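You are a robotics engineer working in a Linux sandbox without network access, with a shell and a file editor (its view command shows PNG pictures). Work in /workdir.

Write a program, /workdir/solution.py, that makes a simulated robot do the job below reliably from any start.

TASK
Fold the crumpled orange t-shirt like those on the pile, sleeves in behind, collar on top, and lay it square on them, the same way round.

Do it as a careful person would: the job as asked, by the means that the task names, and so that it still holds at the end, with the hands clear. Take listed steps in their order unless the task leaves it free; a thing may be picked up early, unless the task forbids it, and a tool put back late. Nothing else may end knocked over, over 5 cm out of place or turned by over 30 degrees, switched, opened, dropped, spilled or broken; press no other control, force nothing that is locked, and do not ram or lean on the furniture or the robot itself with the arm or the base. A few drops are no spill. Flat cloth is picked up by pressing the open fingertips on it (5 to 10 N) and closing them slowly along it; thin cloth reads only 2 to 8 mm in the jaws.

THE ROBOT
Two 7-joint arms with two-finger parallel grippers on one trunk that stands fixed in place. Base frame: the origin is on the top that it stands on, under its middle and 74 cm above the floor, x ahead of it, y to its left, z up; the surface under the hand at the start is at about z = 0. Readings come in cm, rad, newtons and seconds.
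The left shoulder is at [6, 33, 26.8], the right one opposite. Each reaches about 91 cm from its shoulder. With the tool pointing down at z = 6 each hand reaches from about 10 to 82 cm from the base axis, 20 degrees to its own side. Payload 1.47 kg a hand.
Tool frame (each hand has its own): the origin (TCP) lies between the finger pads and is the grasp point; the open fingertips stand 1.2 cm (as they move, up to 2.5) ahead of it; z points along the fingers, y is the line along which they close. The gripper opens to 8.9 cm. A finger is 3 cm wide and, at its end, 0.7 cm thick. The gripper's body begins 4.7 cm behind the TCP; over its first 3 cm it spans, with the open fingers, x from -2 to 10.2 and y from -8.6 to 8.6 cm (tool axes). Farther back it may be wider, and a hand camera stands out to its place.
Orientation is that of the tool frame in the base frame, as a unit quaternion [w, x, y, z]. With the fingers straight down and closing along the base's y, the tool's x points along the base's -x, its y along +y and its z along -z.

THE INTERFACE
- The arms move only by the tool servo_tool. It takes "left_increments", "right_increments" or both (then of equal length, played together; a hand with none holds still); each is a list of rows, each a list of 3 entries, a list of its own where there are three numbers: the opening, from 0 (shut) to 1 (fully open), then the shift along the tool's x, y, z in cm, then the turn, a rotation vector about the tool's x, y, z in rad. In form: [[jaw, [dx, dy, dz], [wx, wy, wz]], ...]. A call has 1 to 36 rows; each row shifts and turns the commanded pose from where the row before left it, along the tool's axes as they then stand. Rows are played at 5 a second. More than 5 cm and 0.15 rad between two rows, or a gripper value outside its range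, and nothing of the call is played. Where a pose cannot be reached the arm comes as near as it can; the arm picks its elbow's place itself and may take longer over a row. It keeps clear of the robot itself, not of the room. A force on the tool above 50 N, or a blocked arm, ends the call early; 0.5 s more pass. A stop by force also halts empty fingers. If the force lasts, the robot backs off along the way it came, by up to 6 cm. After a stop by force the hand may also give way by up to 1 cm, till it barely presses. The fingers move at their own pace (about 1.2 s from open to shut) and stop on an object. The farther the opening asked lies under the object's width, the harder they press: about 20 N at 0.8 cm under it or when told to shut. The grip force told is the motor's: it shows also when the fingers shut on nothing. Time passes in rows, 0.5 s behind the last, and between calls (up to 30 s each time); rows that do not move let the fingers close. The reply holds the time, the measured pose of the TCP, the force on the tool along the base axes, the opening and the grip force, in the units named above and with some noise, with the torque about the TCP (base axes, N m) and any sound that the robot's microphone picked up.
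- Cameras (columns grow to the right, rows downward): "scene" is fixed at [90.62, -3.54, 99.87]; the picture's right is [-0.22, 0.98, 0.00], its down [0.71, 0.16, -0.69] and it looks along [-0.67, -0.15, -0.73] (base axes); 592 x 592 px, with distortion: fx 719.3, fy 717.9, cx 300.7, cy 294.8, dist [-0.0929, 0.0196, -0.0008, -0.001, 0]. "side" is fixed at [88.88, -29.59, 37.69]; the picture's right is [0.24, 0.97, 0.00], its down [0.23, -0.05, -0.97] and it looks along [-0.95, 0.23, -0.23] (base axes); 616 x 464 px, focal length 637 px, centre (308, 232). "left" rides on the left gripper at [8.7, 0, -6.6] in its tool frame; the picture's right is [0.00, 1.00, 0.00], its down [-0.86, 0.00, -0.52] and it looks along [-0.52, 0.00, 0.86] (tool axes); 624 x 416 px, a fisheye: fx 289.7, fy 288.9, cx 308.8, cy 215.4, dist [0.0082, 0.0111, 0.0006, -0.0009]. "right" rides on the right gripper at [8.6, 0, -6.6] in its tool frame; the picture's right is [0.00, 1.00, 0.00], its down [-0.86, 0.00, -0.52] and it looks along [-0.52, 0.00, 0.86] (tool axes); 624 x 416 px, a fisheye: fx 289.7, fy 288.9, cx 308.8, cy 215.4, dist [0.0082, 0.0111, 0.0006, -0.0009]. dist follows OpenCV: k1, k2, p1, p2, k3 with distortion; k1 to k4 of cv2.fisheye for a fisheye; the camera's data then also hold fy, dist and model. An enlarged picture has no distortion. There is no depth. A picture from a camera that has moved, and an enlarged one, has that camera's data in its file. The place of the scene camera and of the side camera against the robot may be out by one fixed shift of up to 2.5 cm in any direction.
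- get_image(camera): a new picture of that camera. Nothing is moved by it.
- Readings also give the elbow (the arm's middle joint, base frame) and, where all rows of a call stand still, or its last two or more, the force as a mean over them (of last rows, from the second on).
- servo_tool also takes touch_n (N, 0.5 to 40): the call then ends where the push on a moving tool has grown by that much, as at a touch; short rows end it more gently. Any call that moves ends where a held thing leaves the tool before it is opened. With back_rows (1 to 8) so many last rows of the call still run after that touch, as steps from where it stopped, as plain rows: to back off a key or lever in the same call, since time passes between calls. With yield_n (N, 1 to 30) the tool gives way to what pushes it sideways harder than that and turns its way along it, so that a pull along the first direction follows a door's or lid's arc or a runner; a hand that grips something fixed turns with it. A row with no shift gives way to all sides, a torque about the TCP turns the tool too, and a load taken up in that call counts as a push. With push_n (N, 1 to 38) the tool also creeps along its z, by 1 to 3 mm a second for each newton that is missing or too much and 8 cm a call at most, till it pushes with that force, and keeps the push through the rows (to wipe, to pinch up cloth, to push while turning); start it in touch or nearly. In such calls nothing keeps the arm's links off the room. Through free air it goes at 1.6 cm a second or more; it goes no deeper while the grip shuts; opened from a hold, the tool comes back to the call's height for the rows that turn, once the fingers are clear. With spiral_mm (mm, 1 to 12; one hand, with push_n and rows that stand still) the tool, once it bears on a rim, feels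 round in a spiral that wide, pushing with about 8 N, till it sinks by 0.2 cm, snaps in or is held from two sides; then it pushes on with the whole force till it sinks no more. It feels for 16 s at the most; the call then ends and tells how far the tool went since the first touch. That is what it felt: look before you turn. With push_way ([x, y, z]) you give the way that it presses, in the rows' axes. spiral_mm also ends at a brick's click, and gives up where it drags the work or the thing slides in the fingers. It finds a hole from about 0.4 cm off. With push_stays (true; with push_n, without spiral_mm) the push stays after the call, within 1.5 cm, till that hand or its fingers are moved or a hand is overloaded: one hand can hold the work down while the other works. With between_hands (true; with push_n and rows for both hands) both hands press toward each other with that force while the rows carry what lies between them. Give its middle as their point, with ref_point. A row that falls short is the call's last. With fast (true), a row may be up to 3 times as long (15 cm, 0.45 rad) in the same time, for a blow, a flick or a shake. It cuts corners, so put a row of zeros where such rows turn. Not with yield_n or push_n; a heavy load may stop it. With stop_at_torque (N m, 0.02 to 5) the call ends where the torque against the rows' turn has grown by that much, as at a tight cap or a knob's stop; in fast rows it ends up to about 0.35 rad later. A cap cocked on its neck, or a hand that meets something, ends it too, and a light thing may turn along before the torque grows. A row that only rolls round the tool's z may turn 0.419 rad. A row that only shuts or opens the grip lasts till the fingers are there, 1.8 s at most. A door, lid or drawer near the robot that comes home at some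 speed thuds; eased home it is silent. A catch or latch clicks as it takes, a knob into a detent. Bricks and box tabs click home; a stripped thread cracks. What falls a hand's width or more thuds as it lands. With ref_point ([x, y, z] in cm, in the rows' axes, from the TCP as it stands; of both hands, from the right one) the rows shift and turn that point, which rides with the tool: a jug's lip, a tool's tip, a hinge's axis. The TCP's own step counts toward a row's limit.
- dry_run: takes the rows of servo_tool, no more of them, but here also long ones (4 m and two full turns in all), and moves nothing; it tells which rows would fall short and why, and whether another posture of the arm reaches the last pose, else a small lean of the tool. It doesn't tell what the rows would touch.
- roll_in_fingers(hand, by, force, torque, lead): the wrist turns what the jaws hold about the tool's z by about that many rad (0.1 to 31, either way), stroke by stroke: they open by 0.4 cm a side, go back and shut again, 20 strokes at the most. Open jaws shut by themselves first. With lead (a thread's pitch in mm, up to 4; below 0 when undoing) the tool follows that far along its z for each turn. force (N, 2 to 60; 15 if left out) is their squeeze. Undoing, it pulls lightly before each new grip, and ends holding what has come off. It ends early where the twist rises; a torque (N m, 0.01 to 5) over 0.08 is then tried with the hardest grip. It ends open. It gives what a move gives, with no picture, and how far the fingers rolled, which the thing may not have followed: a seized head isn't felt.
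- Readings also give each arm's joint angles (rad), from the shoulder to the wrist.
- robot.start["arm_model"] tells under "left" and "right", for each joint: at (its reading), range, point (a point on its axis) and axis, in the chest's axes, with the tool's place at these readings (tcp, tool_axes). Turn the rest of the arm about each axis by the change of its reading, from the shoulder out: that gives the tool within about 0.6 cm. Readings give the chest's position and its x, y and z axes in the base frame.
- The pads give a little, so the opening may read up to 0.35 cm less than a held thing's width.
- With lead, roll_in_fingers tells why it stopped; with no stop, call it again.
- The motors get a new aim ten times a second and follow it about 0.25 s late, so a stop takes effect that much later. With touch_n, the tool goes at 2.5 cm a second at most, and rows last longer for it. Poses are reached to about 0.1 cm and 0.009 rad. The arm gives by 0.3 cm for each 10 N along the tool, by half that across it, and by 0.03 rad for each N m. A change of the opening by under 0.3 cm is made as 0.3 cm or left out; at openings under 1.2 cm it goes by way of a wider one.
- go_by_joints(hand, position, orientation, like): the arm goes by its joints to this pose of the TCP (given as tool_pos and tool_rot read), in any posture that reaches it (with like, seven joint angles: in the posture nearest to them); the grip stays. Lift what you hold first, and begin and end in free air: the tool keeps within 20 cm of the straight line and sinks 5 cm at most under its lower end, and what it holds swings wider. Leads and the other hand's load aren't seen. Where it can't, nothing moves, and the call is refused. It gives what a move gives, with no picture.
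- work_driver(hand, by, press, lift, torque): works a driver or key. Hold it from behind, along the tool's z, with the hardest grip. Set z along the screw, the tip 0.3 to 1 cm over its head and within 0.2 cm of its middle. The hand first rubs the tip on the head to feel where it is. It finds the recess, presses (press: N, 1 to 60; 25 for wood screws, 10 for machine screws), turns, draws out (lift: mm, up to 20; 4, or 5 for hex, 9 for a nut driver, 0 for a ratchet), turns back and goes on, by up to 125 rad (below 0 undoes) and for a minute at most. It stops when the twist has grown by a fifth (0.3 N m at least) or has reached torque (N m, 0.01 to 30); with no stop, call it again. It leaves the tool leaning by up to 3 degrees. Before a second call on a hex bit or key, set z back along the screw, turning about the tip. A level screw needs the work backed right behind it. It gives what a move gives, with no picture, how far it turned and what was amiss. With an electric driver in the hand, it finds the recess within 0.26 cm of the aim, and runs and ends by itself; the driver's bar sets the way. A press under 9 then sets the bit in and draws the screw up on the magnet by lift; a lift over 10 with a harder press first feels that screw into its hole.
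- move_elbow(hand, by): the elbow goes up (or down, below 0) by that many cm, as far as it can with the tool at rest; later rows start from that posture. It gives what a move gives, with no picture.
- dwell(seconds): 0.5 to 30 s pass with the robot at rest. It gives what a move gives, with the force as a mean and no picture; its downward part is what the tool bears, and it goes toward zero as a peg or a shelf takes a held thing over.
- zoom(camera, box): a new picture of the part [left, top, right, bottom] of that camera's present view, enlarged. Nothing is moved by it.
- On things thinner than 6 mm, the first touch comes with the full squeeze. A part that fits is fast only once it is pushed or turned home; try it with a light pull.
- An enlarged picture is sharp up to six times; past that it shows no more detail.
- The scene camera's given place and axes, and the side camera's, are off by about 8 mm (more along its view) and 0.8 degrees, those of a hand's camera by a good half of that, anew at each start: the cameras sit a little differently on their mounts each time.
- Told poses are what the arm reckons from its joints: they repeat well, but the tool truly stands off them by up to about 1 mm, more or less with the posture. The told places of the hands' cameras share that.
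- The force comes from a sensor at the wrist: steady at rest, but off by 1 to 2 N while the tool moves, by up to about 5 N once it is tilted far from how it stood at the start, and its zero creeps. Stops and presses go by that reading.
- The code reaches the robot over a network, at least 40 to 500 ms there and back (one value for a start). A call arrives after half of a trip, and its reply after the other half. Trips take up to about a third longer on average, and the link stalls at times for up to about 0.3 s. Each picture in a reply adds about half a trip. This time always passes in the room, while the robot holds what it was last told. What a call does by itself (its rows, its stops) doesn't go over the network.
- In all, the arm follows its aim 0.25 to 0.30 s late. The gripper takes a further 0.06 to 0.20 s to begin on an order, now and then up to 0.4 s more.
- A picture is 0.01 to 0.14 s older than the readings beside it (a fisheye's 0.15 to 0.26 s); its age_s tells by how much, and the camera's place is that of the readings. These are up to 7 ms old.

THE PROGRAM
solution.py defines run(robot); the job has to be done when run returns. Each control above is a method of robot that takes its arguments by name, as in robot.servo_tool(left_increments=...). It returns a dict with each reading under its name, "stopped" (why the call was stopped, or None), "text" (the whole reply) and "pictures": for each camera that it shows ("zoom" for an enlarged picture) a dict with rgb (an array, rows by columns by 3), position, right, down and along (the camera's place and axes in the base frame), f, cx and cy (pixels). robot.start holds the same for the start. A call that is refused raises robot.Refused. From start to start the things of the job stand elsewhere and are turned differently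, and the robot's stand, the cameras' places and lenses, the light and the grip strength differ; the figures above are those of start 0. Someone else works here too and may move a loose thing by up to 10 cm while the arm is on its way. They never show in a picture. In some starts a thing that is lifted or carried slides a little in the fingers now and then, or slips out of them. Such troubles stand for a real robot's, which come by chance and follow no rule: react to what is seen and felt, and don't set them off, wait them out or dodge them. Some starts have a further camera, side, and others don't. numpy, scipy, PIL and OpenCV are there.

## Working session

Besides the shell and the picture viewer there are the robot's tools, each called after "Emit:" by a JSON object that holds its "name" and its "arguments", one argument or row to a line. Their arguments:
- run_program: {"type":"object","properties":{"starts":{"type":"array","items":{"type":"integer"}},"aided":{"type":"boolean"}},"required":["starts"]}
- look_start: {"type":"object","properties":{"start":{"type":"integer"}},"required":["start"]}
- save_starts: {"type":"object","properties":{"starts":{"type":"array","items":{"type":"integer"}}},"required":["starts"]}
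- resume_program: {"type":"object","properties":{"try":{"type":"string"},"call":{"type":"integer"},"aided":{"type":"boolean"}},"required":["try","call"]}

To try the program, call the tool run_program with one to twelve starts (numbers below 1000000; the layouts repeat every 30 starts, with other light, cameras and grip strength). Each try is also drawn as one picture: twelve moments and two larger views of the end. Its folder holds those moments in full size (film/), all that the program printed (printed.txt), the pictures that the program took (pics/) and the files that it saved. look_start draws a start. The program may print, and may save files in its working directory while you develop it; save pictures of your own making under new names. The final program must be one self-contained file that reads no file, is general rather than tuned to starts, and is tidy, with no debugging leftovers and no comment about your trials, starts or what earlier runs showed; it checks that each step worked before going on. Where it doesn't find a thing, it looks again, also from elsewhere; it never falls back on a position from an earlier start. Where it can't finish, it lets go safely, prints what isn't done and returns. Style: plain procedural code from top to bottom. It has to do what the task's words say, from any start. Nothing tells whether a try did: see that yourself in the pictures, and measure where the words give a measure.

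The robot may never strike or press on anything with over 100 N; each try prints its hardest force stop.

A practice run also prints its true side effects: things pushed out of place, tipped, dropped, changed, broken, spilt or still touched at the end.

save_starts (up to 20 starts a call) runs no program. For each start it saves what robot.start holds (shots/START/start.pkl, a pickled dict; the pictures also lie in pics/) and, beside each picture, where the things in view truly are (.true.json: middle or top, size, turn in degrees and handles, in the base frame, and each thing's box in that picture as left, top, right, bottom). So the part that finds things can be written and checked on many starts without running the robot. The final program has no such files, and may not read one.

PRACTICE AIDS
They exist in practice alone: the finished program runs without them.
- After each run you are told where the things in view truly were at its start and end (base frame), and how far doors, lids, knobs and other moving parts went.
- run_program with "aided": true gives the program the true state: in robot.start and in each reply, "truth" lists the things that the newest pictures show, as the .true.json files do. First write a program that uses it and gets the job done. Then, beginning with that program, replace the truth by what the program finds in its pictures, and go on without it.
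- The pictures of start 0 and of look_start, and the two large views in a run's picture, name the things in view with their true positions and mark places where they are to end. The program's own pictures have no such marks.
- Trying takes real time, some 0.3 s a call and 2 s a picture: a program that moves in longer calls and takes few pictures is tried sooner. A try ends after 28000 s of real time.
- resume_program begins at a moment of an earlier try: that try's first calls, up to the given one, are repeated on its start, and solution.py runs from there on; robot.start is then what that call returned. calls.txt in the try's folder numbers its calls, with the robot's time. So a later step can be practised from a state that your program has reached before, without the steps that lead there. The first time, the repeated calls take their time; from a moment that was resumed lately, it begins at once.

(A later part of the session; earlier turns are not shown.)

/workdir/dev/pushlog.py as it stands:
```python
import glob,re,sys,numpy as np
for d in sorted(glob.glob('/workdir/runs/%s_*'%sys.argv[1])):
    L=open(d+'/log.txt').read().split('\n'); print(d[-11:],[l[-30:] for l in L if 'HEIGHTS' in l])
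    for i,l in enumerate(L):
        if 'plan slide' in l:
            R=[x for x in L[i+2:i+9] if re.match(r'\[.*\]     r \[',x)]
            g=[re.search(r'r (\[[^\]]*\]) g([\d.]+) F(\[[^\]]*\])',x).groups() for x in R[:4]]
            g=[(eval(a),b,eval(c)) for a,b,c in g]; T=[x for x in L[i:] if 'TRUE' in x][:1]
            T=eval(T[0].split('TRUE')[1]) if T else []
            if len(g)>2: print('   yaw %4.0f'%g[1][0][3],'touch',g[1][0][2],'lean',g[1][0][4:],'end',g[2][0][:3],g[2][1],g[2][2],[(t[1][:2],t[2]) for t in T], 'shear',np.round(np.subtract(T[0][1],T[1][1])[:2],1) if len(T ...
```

```bash
cd /workdir; cp solution.py dev/push_test2.py; cp dev/final_safe.py solution.py; python3 dev/pushlog.py 048 | cut -c1-190
```

```text
048_start12 []
   yaw  180 touch -0.5 lean [-11.7, 0.0] end [17.6, -58.9, -0.1] 7.92 [-0.4, -0.1, 0.8] [([31.0, -57.6], -90.0), ([31.0, -57.4], -92.0)] shear [ 0.  -0.2]
   yaw   90 touch -0.5 lean [-0.1, -12.1] end [30.4, -50.2, -0.0] 7.92 [-0.6, -2.3, 4.4] [([30.4, -38.7], -86.0), ([30.7, -38.4], -87.0)] shear [-0.3 -0.3]
   yaw  270 touch -0.6 lean [0.1, 11.9] end [29.8, -45.2, -0.2] 7.87 [-0.2, 0.2, 0.1] [([29.3, -56.5], -93.0), ([29.3, -57.1], -94.0)] shear [0.  0.6]
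   yaw   -0 touch -0.8 lean [-0.6, 0.0] end [18.1, -58.3, -0.7] 8.03 [0.6, 0.1, 0.4] [([4.4, -57.1], -90.0), ([4.7, -57.4], -91.0)] shear [-0.3  0.3]
048_start17 []
   yaw  181 touch -0.5 lean [-12.5, -0.4] end [22.0, -52.6, -0.4] 7.99 [-0.3, 0.6, 0.4] [([35.3, -51.2], -87.0), ([35.6, -50.7], -89.0)] shear [-0.3 -0.5]
   yaw   91 touch -0.5 lean [0.2, -11.9] end [35.6, -50.3, 0.1] 8.20 [0.7, -3.6, 7.6] [([34.5, -38.6], -81.0), ([34.8, -38.6], -82.0)] shear [-0.3  0. ]
   yaw  272 touch -0.5 lean [-0.2, 12.1] end [34.4, -41.3, -0.1] 7.99 [0.5, 0.6, -0.1] [([33.7, -52.4], -93.0), ([33.6, -53.1], -93.0)] shear [0.1 0.7]
   yaw    2 touch -0.8 lean [-0.5, -0.4] end [22.2, -53.5, -0.6] 7.88 [1.0, -0.2, 0.3] [([8.4, -53.9], -90.0), ([8.9, -54.2], -90.0)] shear [-0.5  0.3]
048_start18 []
   yaw  182 touch -0.6 lean [-9.5, -0.3] end [22.1, -58.3, -0.2] 7.92 [0.0, 0.3, 0.2] [([35.5, -56.5], -88.0), ([35.6, -56.1], -90.0)] shear [-0.1 -0.4]
   yaw   91 touch -0.5 lean [0.2, -11.8] end [35.6, -50.2, 0.0] 8.08 [0.4, -3.4, 6.3] [([34.3, -38.3], -80.0), ([34.4, -38.5], -80.0)] shear [-0.1  0.2]
   yaw  272 touch 0.4 lean [-0.6, 11.9] end [34.8, -44.3, 0.6] 8.12 [0.9, 2.2, 4.9] [([34.4, -56.0], -87.0), ([35.0, -54.4], -83.0)] shear [-0.6 -1.6]
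   yaw    1 touch -0.4 lean [11.5, 0.4] end [27.2, -57.0, -0.3] 7.99 [0.0, 0.2, -0.2] [([14.0, -56.4], -88.0), ([14.5, -54.8], -85.0)] shear [-0.5 -1.6]
048_start19 []
   yaw  181 touch -0.5 lean [-12.9, -0.5] end [21.9, -53.5, -0.2] 7.92 [-0.5, -0.1, 0.4] [([35.2, -51.9], -89.0), ([35.2, -51.6], -91.0)] shear [ 0.  -0.3]
   yaw   92 touch -0.5 lean [0.3, -11.7] end [34.9, -50.4, 0.1] 8.08 [0.1, -3.4, 5.7] [([34.3, -38.7], -83.0), ([34.6, -38.5], -85.0)] shear [-0.3 -0.2]
   yaw  271 touch -0.5 lean [-0.3, 12.0] end [33.7, -42.2, -0.2] 7.88 [0.7, -0.4, -0.3] [([33.7, -53.3], -92.0), ([33.6, -53.9], -93.0)] shear [0.1 0.6]
   yaw    2 touch -0.5 lean [12.2, 0.3] end [28.3, -55.3, -0.3] 8.00 [0.7, -0.6, 0.4] [([15.1, -54.0], -89.0), ([15.1, -54.5], -90.0)] shear [0.  0.5]
048_start20 []
   yaw  180 touch -0.6 lean [-9.4, -0.0] end [21.7, -58.8, -0.2] 7.88 [-1.0, -0.2, -0.2] [([35.3, -57.5], -90.0), ([35.2, -57.3], -92.0)] shear [ 0.1 -0.2]
   yaw   90 touch -0.5 lean [-0.1, -11.9] end [35.0, -50.1, -0.1] 8.19 [0.3, -3.2, 6.3] [([34.9, -38.4], -83.0), ([35.1, -38.3], -84.0)] shear [-0.2 -0.1]
   yaw  270 touch 0.5 lean [0.1, 11.6] end [31.6, -41.6, 0.8] 8.04 [-0.5, 2.5, 3.0] [([38.9, -53.1], -54.0), ([37.7, -51.3], -54.0)] shear [ 1.2 -1.8]
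   yaw    0 touch -0.8 lean [3.4, 0.1] end [30.4, -53.0, -0.4] 7.96 [3.1, -1.8, -0.2] [([18.7, -54.2], -52.0), ([18.0, -52.8], -58.0)] shear [ 0.7 -1.4]
048_start22 []
   yaw  182 touch -0.4 lean [-12.5, -0.4] end [22.1, -52.8, -0.0] 8.04 [0.0, 0.3, -0.1] [([35.3, -51.4], -88.0), ([35.4, -51.1], -90.0)] shear [-0.1 -0.3]
   yaw   92 touch -0.5 lean [0.2, -11.8] end [35.5, -50.3, 0.1] 8.16 [-0.3, -3.8, 7.0] [([34.3, -38.5], -82.0), ([34.5, -38.4], -83.0)] shear [-0.2 -0.1]
   yaw  271 touch -0.3 lean [-0.3, 11.5] end [33.4, -41.5, -0.3] 8.04 [0.5, 0.8, 0.0] [([33.3, -52.6], -92.0), ([33.2, -53.2], -93.0)] shear [0.1 0.6]
   yaw    2 touch -0.8 lean [-0.3, -0.0] end [23.1, -54.1, -0.5] 7.95 [1.1, -0.1, 0.1] [([9.4, -54.3], -89.0), ([10.0, -54.6], -90.0)] shear [-0.6  0.3]
048_start25 []
   yaw  181 touch -0.6 lean [-9.5, -0.1] end [22.0, -58.2, -0.2] 7.92 [-0.3, -0.1, 0.1] [([35.4, -56.6], -88.0), ([35.5, -56.2], -90.0)] shear [-0.1 -0.4]
   yaw   91 touch -0.5 lean [0.3, -12.0] end [35.2, -50.3, 0.1] 7.83 [0.1, -3.0, 6.9] [([34.6, -38.5], -81.0), ([34.8, -38.4], -82.0)] shear [-0.2 -0.1]
   yaw  272 touch -0.5 lean [-0.3, 11.9] end [34.0, -44.6, -0.2] 7.89 [-0.3, 0.5, 0.2] [([33.7, -55.7], -93.0), ([33.6, -56.3], -93.0)] shear [0.1 0.6]
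   yaw    1 touch -0.4 lean [11.6, 0.1] end [27.7, -57.1, -0.1] 8.04 [0.0, -0.3, 0.5] [([14.7, -57.1], -90.0), ([14.8, -57.5], -90.0)] shear [-0.1  0.4]
/048_start5 []
   yaw  181 touch -0.5 lean [-11.7, -0.3] end [17.8, -58.4, 0.1] 7.87 [-0.1, -0.3, 0.0] [([31.3, -56.7], -89.0), ([31.3, -56.3], -91.0)] shear [ 0.  -0.4]
   yaw   91 touch -0.5 lean [0.3, -12.3] end [31.3, -50.3, 0.1] 7.87 [0.7, -3.8, 6.4] [([30.0, -38.4], -80.0), ([30.1, -38.4], -81.0)] shear [-0.1  0. ]
   yaw  272 touch -0.5 lean [-0.6, 11.6] end [30.2, -44.5, 0.0] 7.87 [0.2, 0.1, -0.1] [([29.3, -55.5], -93.0), ([29.0, -56.2], -93.0)] shear [0.3 0.7]
   yaw    1 touch -0.8 lean [-0.3, 0.1] end [17.5, -57.9, -0.4] 8.00 [-0.2, -0.3, 0.3] [([3.8, -56.9], -89.0), ([4.3, -57.2], -89.0)] shear [-0.5  0.3]
```

View /workdir/runs/048_start20/film.png

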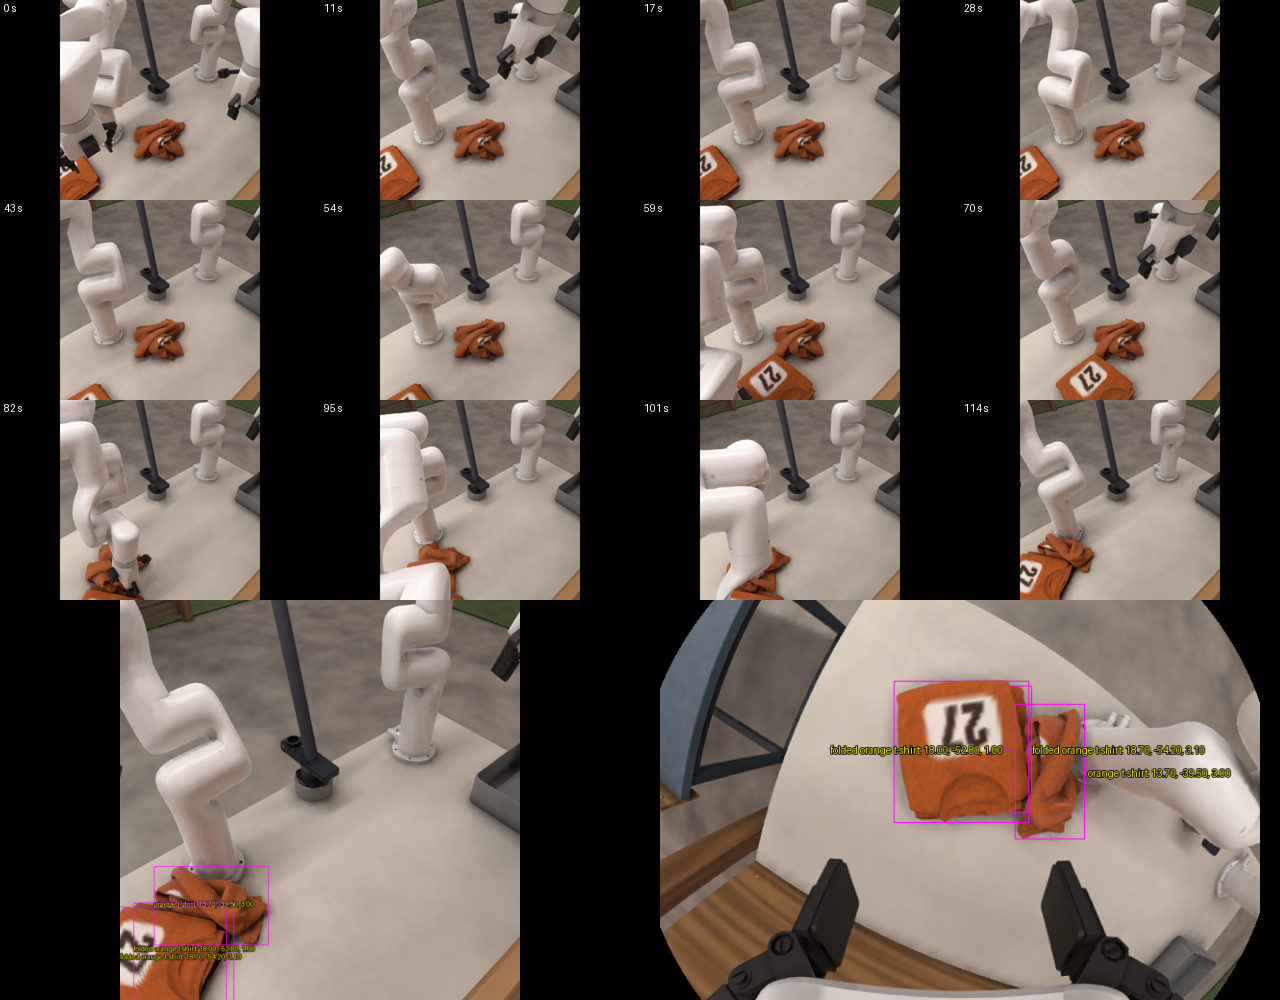

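```bash
cd /workdir; cmp solution.py dev/final_safe.py && echo same; python3 dev/names.py solution.py | grep -v shadows; python3 -c "import ast;ast.parse(open('solution.py').read());print('parses')"; wc solution.py; diff dev/final_045.py solution.py; grep -nE "open\(|truth|imwrite|np\.save|pickle|start [0-9]|earlier run|trial" solution.py; ls runs | tail -8
```

```text
same
unused: ['run']
W keys: ['arm', 'board', 'clutter', 'end', 'hangs', 'held', 'hem_holds', 'home', 'jaw', 'lifts', 'missed', 'now', 'pile', 'rim_seen', 'robot', 'shirt', 'slid_out', 'slipped', 'span', 'stage', 'things', 'turned', 'walls']
parses
 1459 10239 75336 solution.py
833c833
< STEPS = 40  # at the most; each is a look at the shirt and the handling that follows from it
---
> STEPS = 70  # at the most; each is a look at the shirt and the handling that follows from it
1302,1303c1302,1304
<         height = pose_of(hand)[2] + 0.8
<         pushed = height < 1.6 and move({hand: [changed(pose, z=height) for pose in routes[hand][2:5]]}, step=1.2)
---
>         table = pose_of(hand)[2]
>         height = np.clip(-0.1, table + 0.15, table + 0.4)  # low, so that the fingers stay clear of the top shirt
>         pushed = table < 0.8 and move({hand: [changed(pose, z=height) for pose in routes[hand][2:5]]}, step=1.2)
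1455,1456d1455
<     if W["home"] and np.linalg.norm(W["pile"]["middle"] - W["home"]["middle"]) > 4.5:
<         print("Not done: the pile is not back in its place.")
1457a1457,1459
>     if W["home"] and (np.linalg.norm(W["pile"]["middle"] - W["home"]["middle"]) > 4.5
>                       or W["pile"]["along"] @ W["home"]["along"] < 0.9):
>         print("Not done: the pile is not back as it stood.")
048_start12
048_start17
048_start18
048_start19
048_start20
048_start22
048_start25
048_start5
```

```bash
cd /workdir; for d in runs/044_* runs/045_* runs/046_* runs/047_* runs/048_*; do [ -d $d ] || continue; a=$(find $d -type f -printf '%TT\n' | sort | head -1 | cut -c1-8); b=$(find $d -type f -printf '%TT\n' | sort | tail -1| cut -c1-8); echo "$d $a $b calls=$(wc -l < $d/calls.txt) last=$(tail -1 $d/calls.txt | cut -c1-60)"; done; ls -la --time-style=full-iso dev/final_045.py dev/final_safe.py; nproc; uptime
```

```text
runs/044_start40 00:00:00 12:35:58 calls=176 last=176 375.6 s go_by_joints
runs/044_start42 00:00:00 13:23:52 calls=381 last=381 878.6 s go_by_joints
runs/044_start48 00:00:00 13:28:03 calls=352 last=352 797.0 s go_by_joints
runs/044_start50 00:00:00 13:24:34 calls=367 last=367 861.9 s servo_tool
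runs/044_start51 00:00:00 12:23:13 calls=137 last=137 281.9 s servo_tool
runs/044_start52 00:00:00 13:32:30 calls=353 last=353 860.8 s go_by_joints
runs/044_start53 00:00:00 12:25:46 calls=148 last=148 302.9 s servo_tool
runs/044_start54 00:00:00 12:20:53 calls=137 last=137 279.4 s servo_tool
runs/044_start55 00:00:00 12:46:46 calls=227 last=227 538.1 s servo_tool
runs/044_start56 00:00:00 12:41:59 calls=161 last=161 389.4 s servo_tool
runs/044_start57 00:00:00 13:00:07 calls=229 last=229 526.2 s servo_tool
runs/044_start58 00:00:00 12:24:24 calls=133 last=133 288.5 s servo_tool
runs/045_start60 00:00:00 14:30:31 calls=139 last=139 306.4 s servo_tool
runs/045_start61 00:00:00 15:01:23 calls=268 last=268 596.7 s servo_tool
runs/045_start62 00:00:00 15:05:52 calls=280 last=280 692.9 s servo_tool
runs/045_start63 00:00:00 14:32:24 calls=143 last=143 329.8 s servo_tool
runs/045_start64 00:00:00 14:54:02 calls=266 last=266 581.7 s go_by_joints
runs/045_start65 00:00:00 16:18:46 calls=553 last=553 1431.5 s servo_tool
runs/045_start66 00:00:00 16:29:15 calls=555 last=555 1513.0 s go_by_joints
runs/045_start67 00:00:00 14:27:06 calls=123 last=123 274.1 s servo_tool
runs/045_start69 00:00:00 14:40:53 calls=212 last=212 464.3 s go_by_joints
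runs/045_start73 00:00:00 14:27:52 calls=125 last=125 255.6 s servo_tool
runs/045_start74 00:00:00 14:35:13 calls=148 last=148 299.3 s servo_tool
runs/045_start75 00:00:00 14:35:10 calls=150 last=150 317.9 s servo_tool
runs/046_start11 00:00:00 16:38:51 calls= last=
runs/046_start12 00:00:00 16:38:24 calls= last=
runs/046_start17 00:00:00 16:38:24 calls= last=
runs/046_start18 00:00:00 16:38:24 calls= last=
runs/046_start4 00:00:00 16:38:25 calls= last=
runs/046_start5 00:00:00 16:38:51 calls= last=
runs/046_start6 00:00:00 16:38:23 calls= last=
runs/046_start9 00:00:00 16:38:25 calls= last=
runs/047_start11 00:00:00 16:42:47 calls=63 last=63 124.3 s get_image
runs/047_start12 00:00:00 16:43:13 calls=65 last=65 128.3 s get_image
runs/047_start17 00:00:00 16:42:39 calls=65 last=65 112.7 s get_image
runs/047_start18 00:00:00 16:43:26 calls=65 last=65 136.0 s get_image
runs/047_start4 00:00:00 16:43:01 calls=65 last=65 118.9 s get_image
runs/047_start5 00:00:00 16:42:39 calls=64 last=64 113.4 s get_image
runs/047_start6 00:00:00 16:42:58 calls=63 last=63 138.3 s get_image
runs/047_start9 00:00:00 16:43:04 calls=63 last=63 120.3 s get_image
runs/048_start12 00:00:00 16:49:30 calls=63 last=63 127.0 s get_image
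runs/048_start17 00:00:00 16:49:39 calls=65 last=65 114.6 s get_image
runs/048_start18 00:00:00 16:50:14 calls=63 last=63 137.6 s get_image
runs/048_start19 00:00:00 16:49:05 calls=64 last=64 111.5 s get_image
runs/048_start20 00:00:00 16:54:12 calls=63 last=63 113.5 s get_image
runs/048_start22 00:00:00 16:49:20 calls=65 last=65 126.5 s get_image
runs/048_start25 00:00:00 16:49:29 calls=63 last=63 114.6 s get_image
runs/048_start5 00:00:00 16:49:11 calls=63 last=63 115.3 s get_image
-rw-r--r-- 1 agent agent 75158 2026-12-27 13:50:47.254253541 +0000 dev/final_045.py
-rw-r--r-- 1 agent agent 75336 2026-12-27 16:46:03.670293444 +0000 dev/final_safe.py
2
 16:56:52 up 22:35,  0 users,  load average: 0.00, 0.04, 0.04bash: runs/046_start11/calls.txt: No such file or directory
tail: cannot open 'runs/046_start11/calls.txt' for reading: No such file or directory
bash: runs/046_start12/calls.txt: No such file or directory
tail: cannot open 'runs/046_start12/calls.txt' for reading: No such file or directory
bash: runs/046_start17/calls.txt: No such file or directory
tail: cannot open 'runs/046_start17/calls.txt' for reading: No such file or directory
bash: runs/046_start18/calls.txt: No such file or directory
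tail: cannot open 'runs/046_start18/calls.txt' for reading: No such file or directory
bash: runs/046_start4/calls.txt: No such file or directory
tail: cannot open 'runs/046_start4/calls.txt' for reading: No such file or directory
bash: runs/046_start5/calls.txt: No such file or directory
tail: cannot open 'runs/046_start5/calls.txt' for reading: No such file or directory
bash: runs/046_start6/calls.txt: No such file or directory
tail: cannot open 'runs/046_start6/calls.txt' for reading: No such file or directory
bash: runs/046_start9/calls.txt: No such file or directory
tail: cannot open 'runs/046_start9/calls.txt' for reading: No such file or directory
```

```bash
cd /workdir; sed -n 1270,1325p solution.py; sed -n 1405,1459p solution.py
```

```text
        move({hand: chosen["routes"][hand][6:2:-1] for hand in HANDS}, step=3)
    let_go(dict.fromkeys(HANDS, 2.5 * held * onward), 1.0)
    return True


def push_pile(goal, axis):
    """Pushes the pile by its lowest shirt, with two open fingers, till it stands level with a goal and square to it."""
    pile = W["pile"]
    hand, other = HANDS if pile["middle"][1] > 0 else HANDS[::-1]
    way = max((heading(bearing(goal["along"]) + turn) for turn in (0, 90, 180, 270)),
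              key=lambda each: each[axis] * (goal["middle"] - pile["middle"])[axis])
    shift = (goal["middle"] - pile["middle"]) @ way * way
    if shift @ way < 1.5:
        return True
    touch = pile["middle"] - (1.7 + pile["length" if abs(way @ pile["along"]) > 0.7 else "width"] / 2) * way
    touch[1] += 1.5 * SIDE[hand] * (axis == 0)  # leaves the wrist more room beside its own shoulder
    options, tilt = [], np.zeros((1, 7, 7))
    tilt[0, 1:, 4:6] = 4 * way
    for yaw in bearing(way) % 180 + np.array([-180, 0, 180, 360]):
        down = np.r_[touch - 2.5 * way, 0.3, yaw, -12 * way, 0.9]
        clear = changed(down, xy=touch + shift - 2 * way)
        route = [changed((pose_of(hand) + down) / 2, z=28), raised(down, 14), down, changed(down, xy=touch),
                 changed(down, xy=touch + shift), clear, raised(clear, 13)]
        options.append((route, np.concatenate([leeway(FREE, LEANING, *[FIXED] * 4, LEANING), tilt]),
                        abs(yaw - pose_of(hand)[3]) / 200))
    note_things(dict(pile, top=-9), W["clutter"])
    chosen = choose({hand: options, other: aside_routes(other, 7)})
    routes = chosen["routes"]
    pushed = chosen["room"] > 0 and move({each: routes[each][:2] for each in HANDS}, step=9, turn=18, fast=True)
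    if pushed:
        move({hand: raised(routes[hand][2], 6)})
        move({hand: raised(routes[hand][2], -2)}, step=0.5, touch_n=3)
        table = pose_of(hand)[2]
        height = np.clip(-0.1, table + 0.15, table + 0.4)  # low, so that the fingers stay clear of the top shirt
        pushed = table < 0.8 and move({hand: [changed(pose, z=height) for pose in routes[hand][2:5]]}, step=1.2)
        move({hand: pose_of(hand) + routes[hand][5:] - routes[hand][4]})
    note_things(dict(pile, middle=pile["middle"] + pushed * shift), W["clutter"])
    return pushed


def slide_pile(place, axes):
    """Slides the pile to a place, along one of the base's axes and then the other. Gives its last measure, or None."""
    seen = None
    for axis in axes:
        for _ in range(3):
            pushed = push_pile(dict(W["home"], middle=place), axis)
            seen = look_at_pile(W["pile"]["middle"])
            if seen:
                note_things(dict(W["pile"], **{key: seen[key] for key in ("middle", "along")}), W["clutter"])
            if pushed:
                break
    return seen


def fetch_pile():
    """Measures the pile anew, and slides it out if only one arm reaches it where it stands. False if it isn't seen."""
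    if stage in ("both sides", "halved") and is_strip(box):
        W["stage"] = "halved"
        return fold_in_half(cloth, box)
    ends = first_fold(cloth, shirt) if stage in ("one side", "both sides") and box["width"] > 26 else None
    W["stage"], folds = "both sides", side_folds()
    return ends is not None and fold_side(cloth, shirt, -1, *(folds + np.clip(folds + 0.4 - ends, -1, 1)))


def next_step(cloth):
    """Takes the next step toward a folded shirt on the pile. A fold that went wrong is opened and begun again."""
    may_fold = len(W["missed"]) < 5
    if may_fold and W["stage"] != "open" and fold_further(cloth):
        return
    W["stage"] = "open"
    if W["slid_out"]:
        return_pile()
        return
    corners = find_corners(cloth)
    hems = find_hems(cloth, corners)
    shirt = measure_flat(cloth, *hems[0][1:]) if may_fold and hems and cloth["print"] < 6 else None
    if shirt and shirt["along"][0] * collar_side() > 0.93 and fold_side(cloth, shirt, 1, *side_folds()):
        W.update(stage="one side", shirt=shirt, held=[], lifts=0, hangs=0, hem_holds=0)
    else:
        open_further(cloth, corners, hems)


def fold_and_stack():
    """Works on the shirt step by step. Gives what is not done, or None."""
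    for steps_left in range(STEPS, 0, -1):
        cloth = look_for_shirt()
        if cloth:
            next_step(cloth)
        elif W["stage"] != "on pile":
            return "the shirt is nowhere to be seen"
        elif check_pile(steps_left):
            return None
        elif steps_left <= STEPS_TO_REFOLD and W["stage"] == "on pile":
            return "the shirt lies on the pile, but not neatly"
    return "the shirt is not folded and on the pile"


def run(robot):
    try:
        begin(robot)
        undone = fold_and_stack() if survey() else "the pile of folded shirts was not found"
        if W["slid_out"]:
            return_pile()
    except robot.Refused as refusal:
        undone = "the robot refused a call (%s)" % refusal
        let_go(dict.fromkeys(HANDS, (0, 0)))
    go_look()
    print("Not done: %s." % undone if undone else "The shirt lies folded on the pile.")
    if W["home"] and (np.linalg.norm(W["pile"]["middle"] - W["home"]["middle"]) > 4.5
                      or W["pile"]["along"] @ W["home"]["along"] < 0.9):
        print("Not done: the pile is not back as it stood.")
```

```bash
cd /workdir; head -30 dev/whole.py; OMP_NUM_THREADS=1 timeout 300 python3 dev/whole.py a B63 2>&1 | tail -8; echo rc=$?; cmp solution.py dev/final_safe.py && echo same; rm -rf __pycache__
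```

```text
"""The whole program on the stand-in, with scripted cloth shapes."""
import sys,os,time,numpy as np
sys.path.insert(0,'/workdir/dev'); import synth
for name in sys.argv[2:] or synth.LAY:
    G,W,r=synth.setup(name,quiet=True); print(name); mode=sys.argv[1]
    lines=[]
    G['log']=lambda *a: print('     ',*a) if str(a[0]).startswith(('OP','  square','  neat','  packet','  half','  place')) else None
    path=G['long_path'](); al=G['collar_side']()*G['heading'](path[2][3]); o=np.array(path[2][:2])-3.0*al
    blob=synth.cloth(G,[(25,-12),(22,0),(27,10),(38,12),(42,2),(36,-10)])
    long=synth.cloth(G,[(30,-30),(26,-10),(28,16),(36,14),(41,-2),(38,-25)])
    seq=[blob,long,synth.shape(G,o,al,0,0),synth.shape(G,o,al,1,0),synth.shape(G,o,al,1,1),synth.shape(G,o,al,1,1,21.2),None]
    if 'b' in mode: seq+=[long,synth.shape(G,o,al,0,0),synth.shape(G,o,al,1,0),synth.shape(G,o,al,1,1),synth.shape(G,o,al,1,1,21.2),None]
    st={'k':-1}
    def lfs():
        st['k']+=1; G['go_look'](); print('  look',st['k'],W['stage'],'t %.0f'%W['now']['time'],'miss %.1f'%getattr(r,'worst',0),W['pile']['middle'].round(1)); r.worst=0; return seq[st['k']]
    G['look_for_shirt']=lfs; G['top_view']=lambda *a:None; G['find_cloth']=lambda *a: seq[st['k']]; G['print_shows']=lambda:False
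    def lap(near):
        G['look_down_on'](near)
        p=dict(W['pile'],fill=0.9,juts=0.5); on=seq[st['k']] is None
        p['top']=4.1+3*on; p['mark']=p['middle']+(-4.1+(2 if on else 0)+(9 if on and 'b' in mode and st['k']==6 else 0))*p['along']
        p['rough']={k:p[k] for k in('middle','along','width','length')}; p['mask']=G['beyond_box'](p,G['PLACES'])<0
        return p
    G['look_at_pile']=lap
    G['begin']=lambda r:None; G['survey']=lambda:True; G['dev_setup']=lambda r:False
    t=time.time(); G['run'](r); print('  cpu %.0f'%(time.time()-t), W['pile']['middle'].round(1))
  look 1 open t 27 miss 0.0 [ 14.3 -57.1]
  look 2 open t 46 miss 0.0 [ 14.3 -57.1]
  look 3 one side t 61 miss 0.0 [ 14.3 -57.1]
  look 4 both sides t 76 miss 0.0 [ 14.3 -57.1]
  look 5 halved t 95 miss 0.0 [ 14.3 -57.1]
  look 6 on pile t 151 miss 0.0 [ 35. -33.]
The shirt lies folded on the pile.
  cpu 13 [ 14.3 -57.1]
rc=0
same
```

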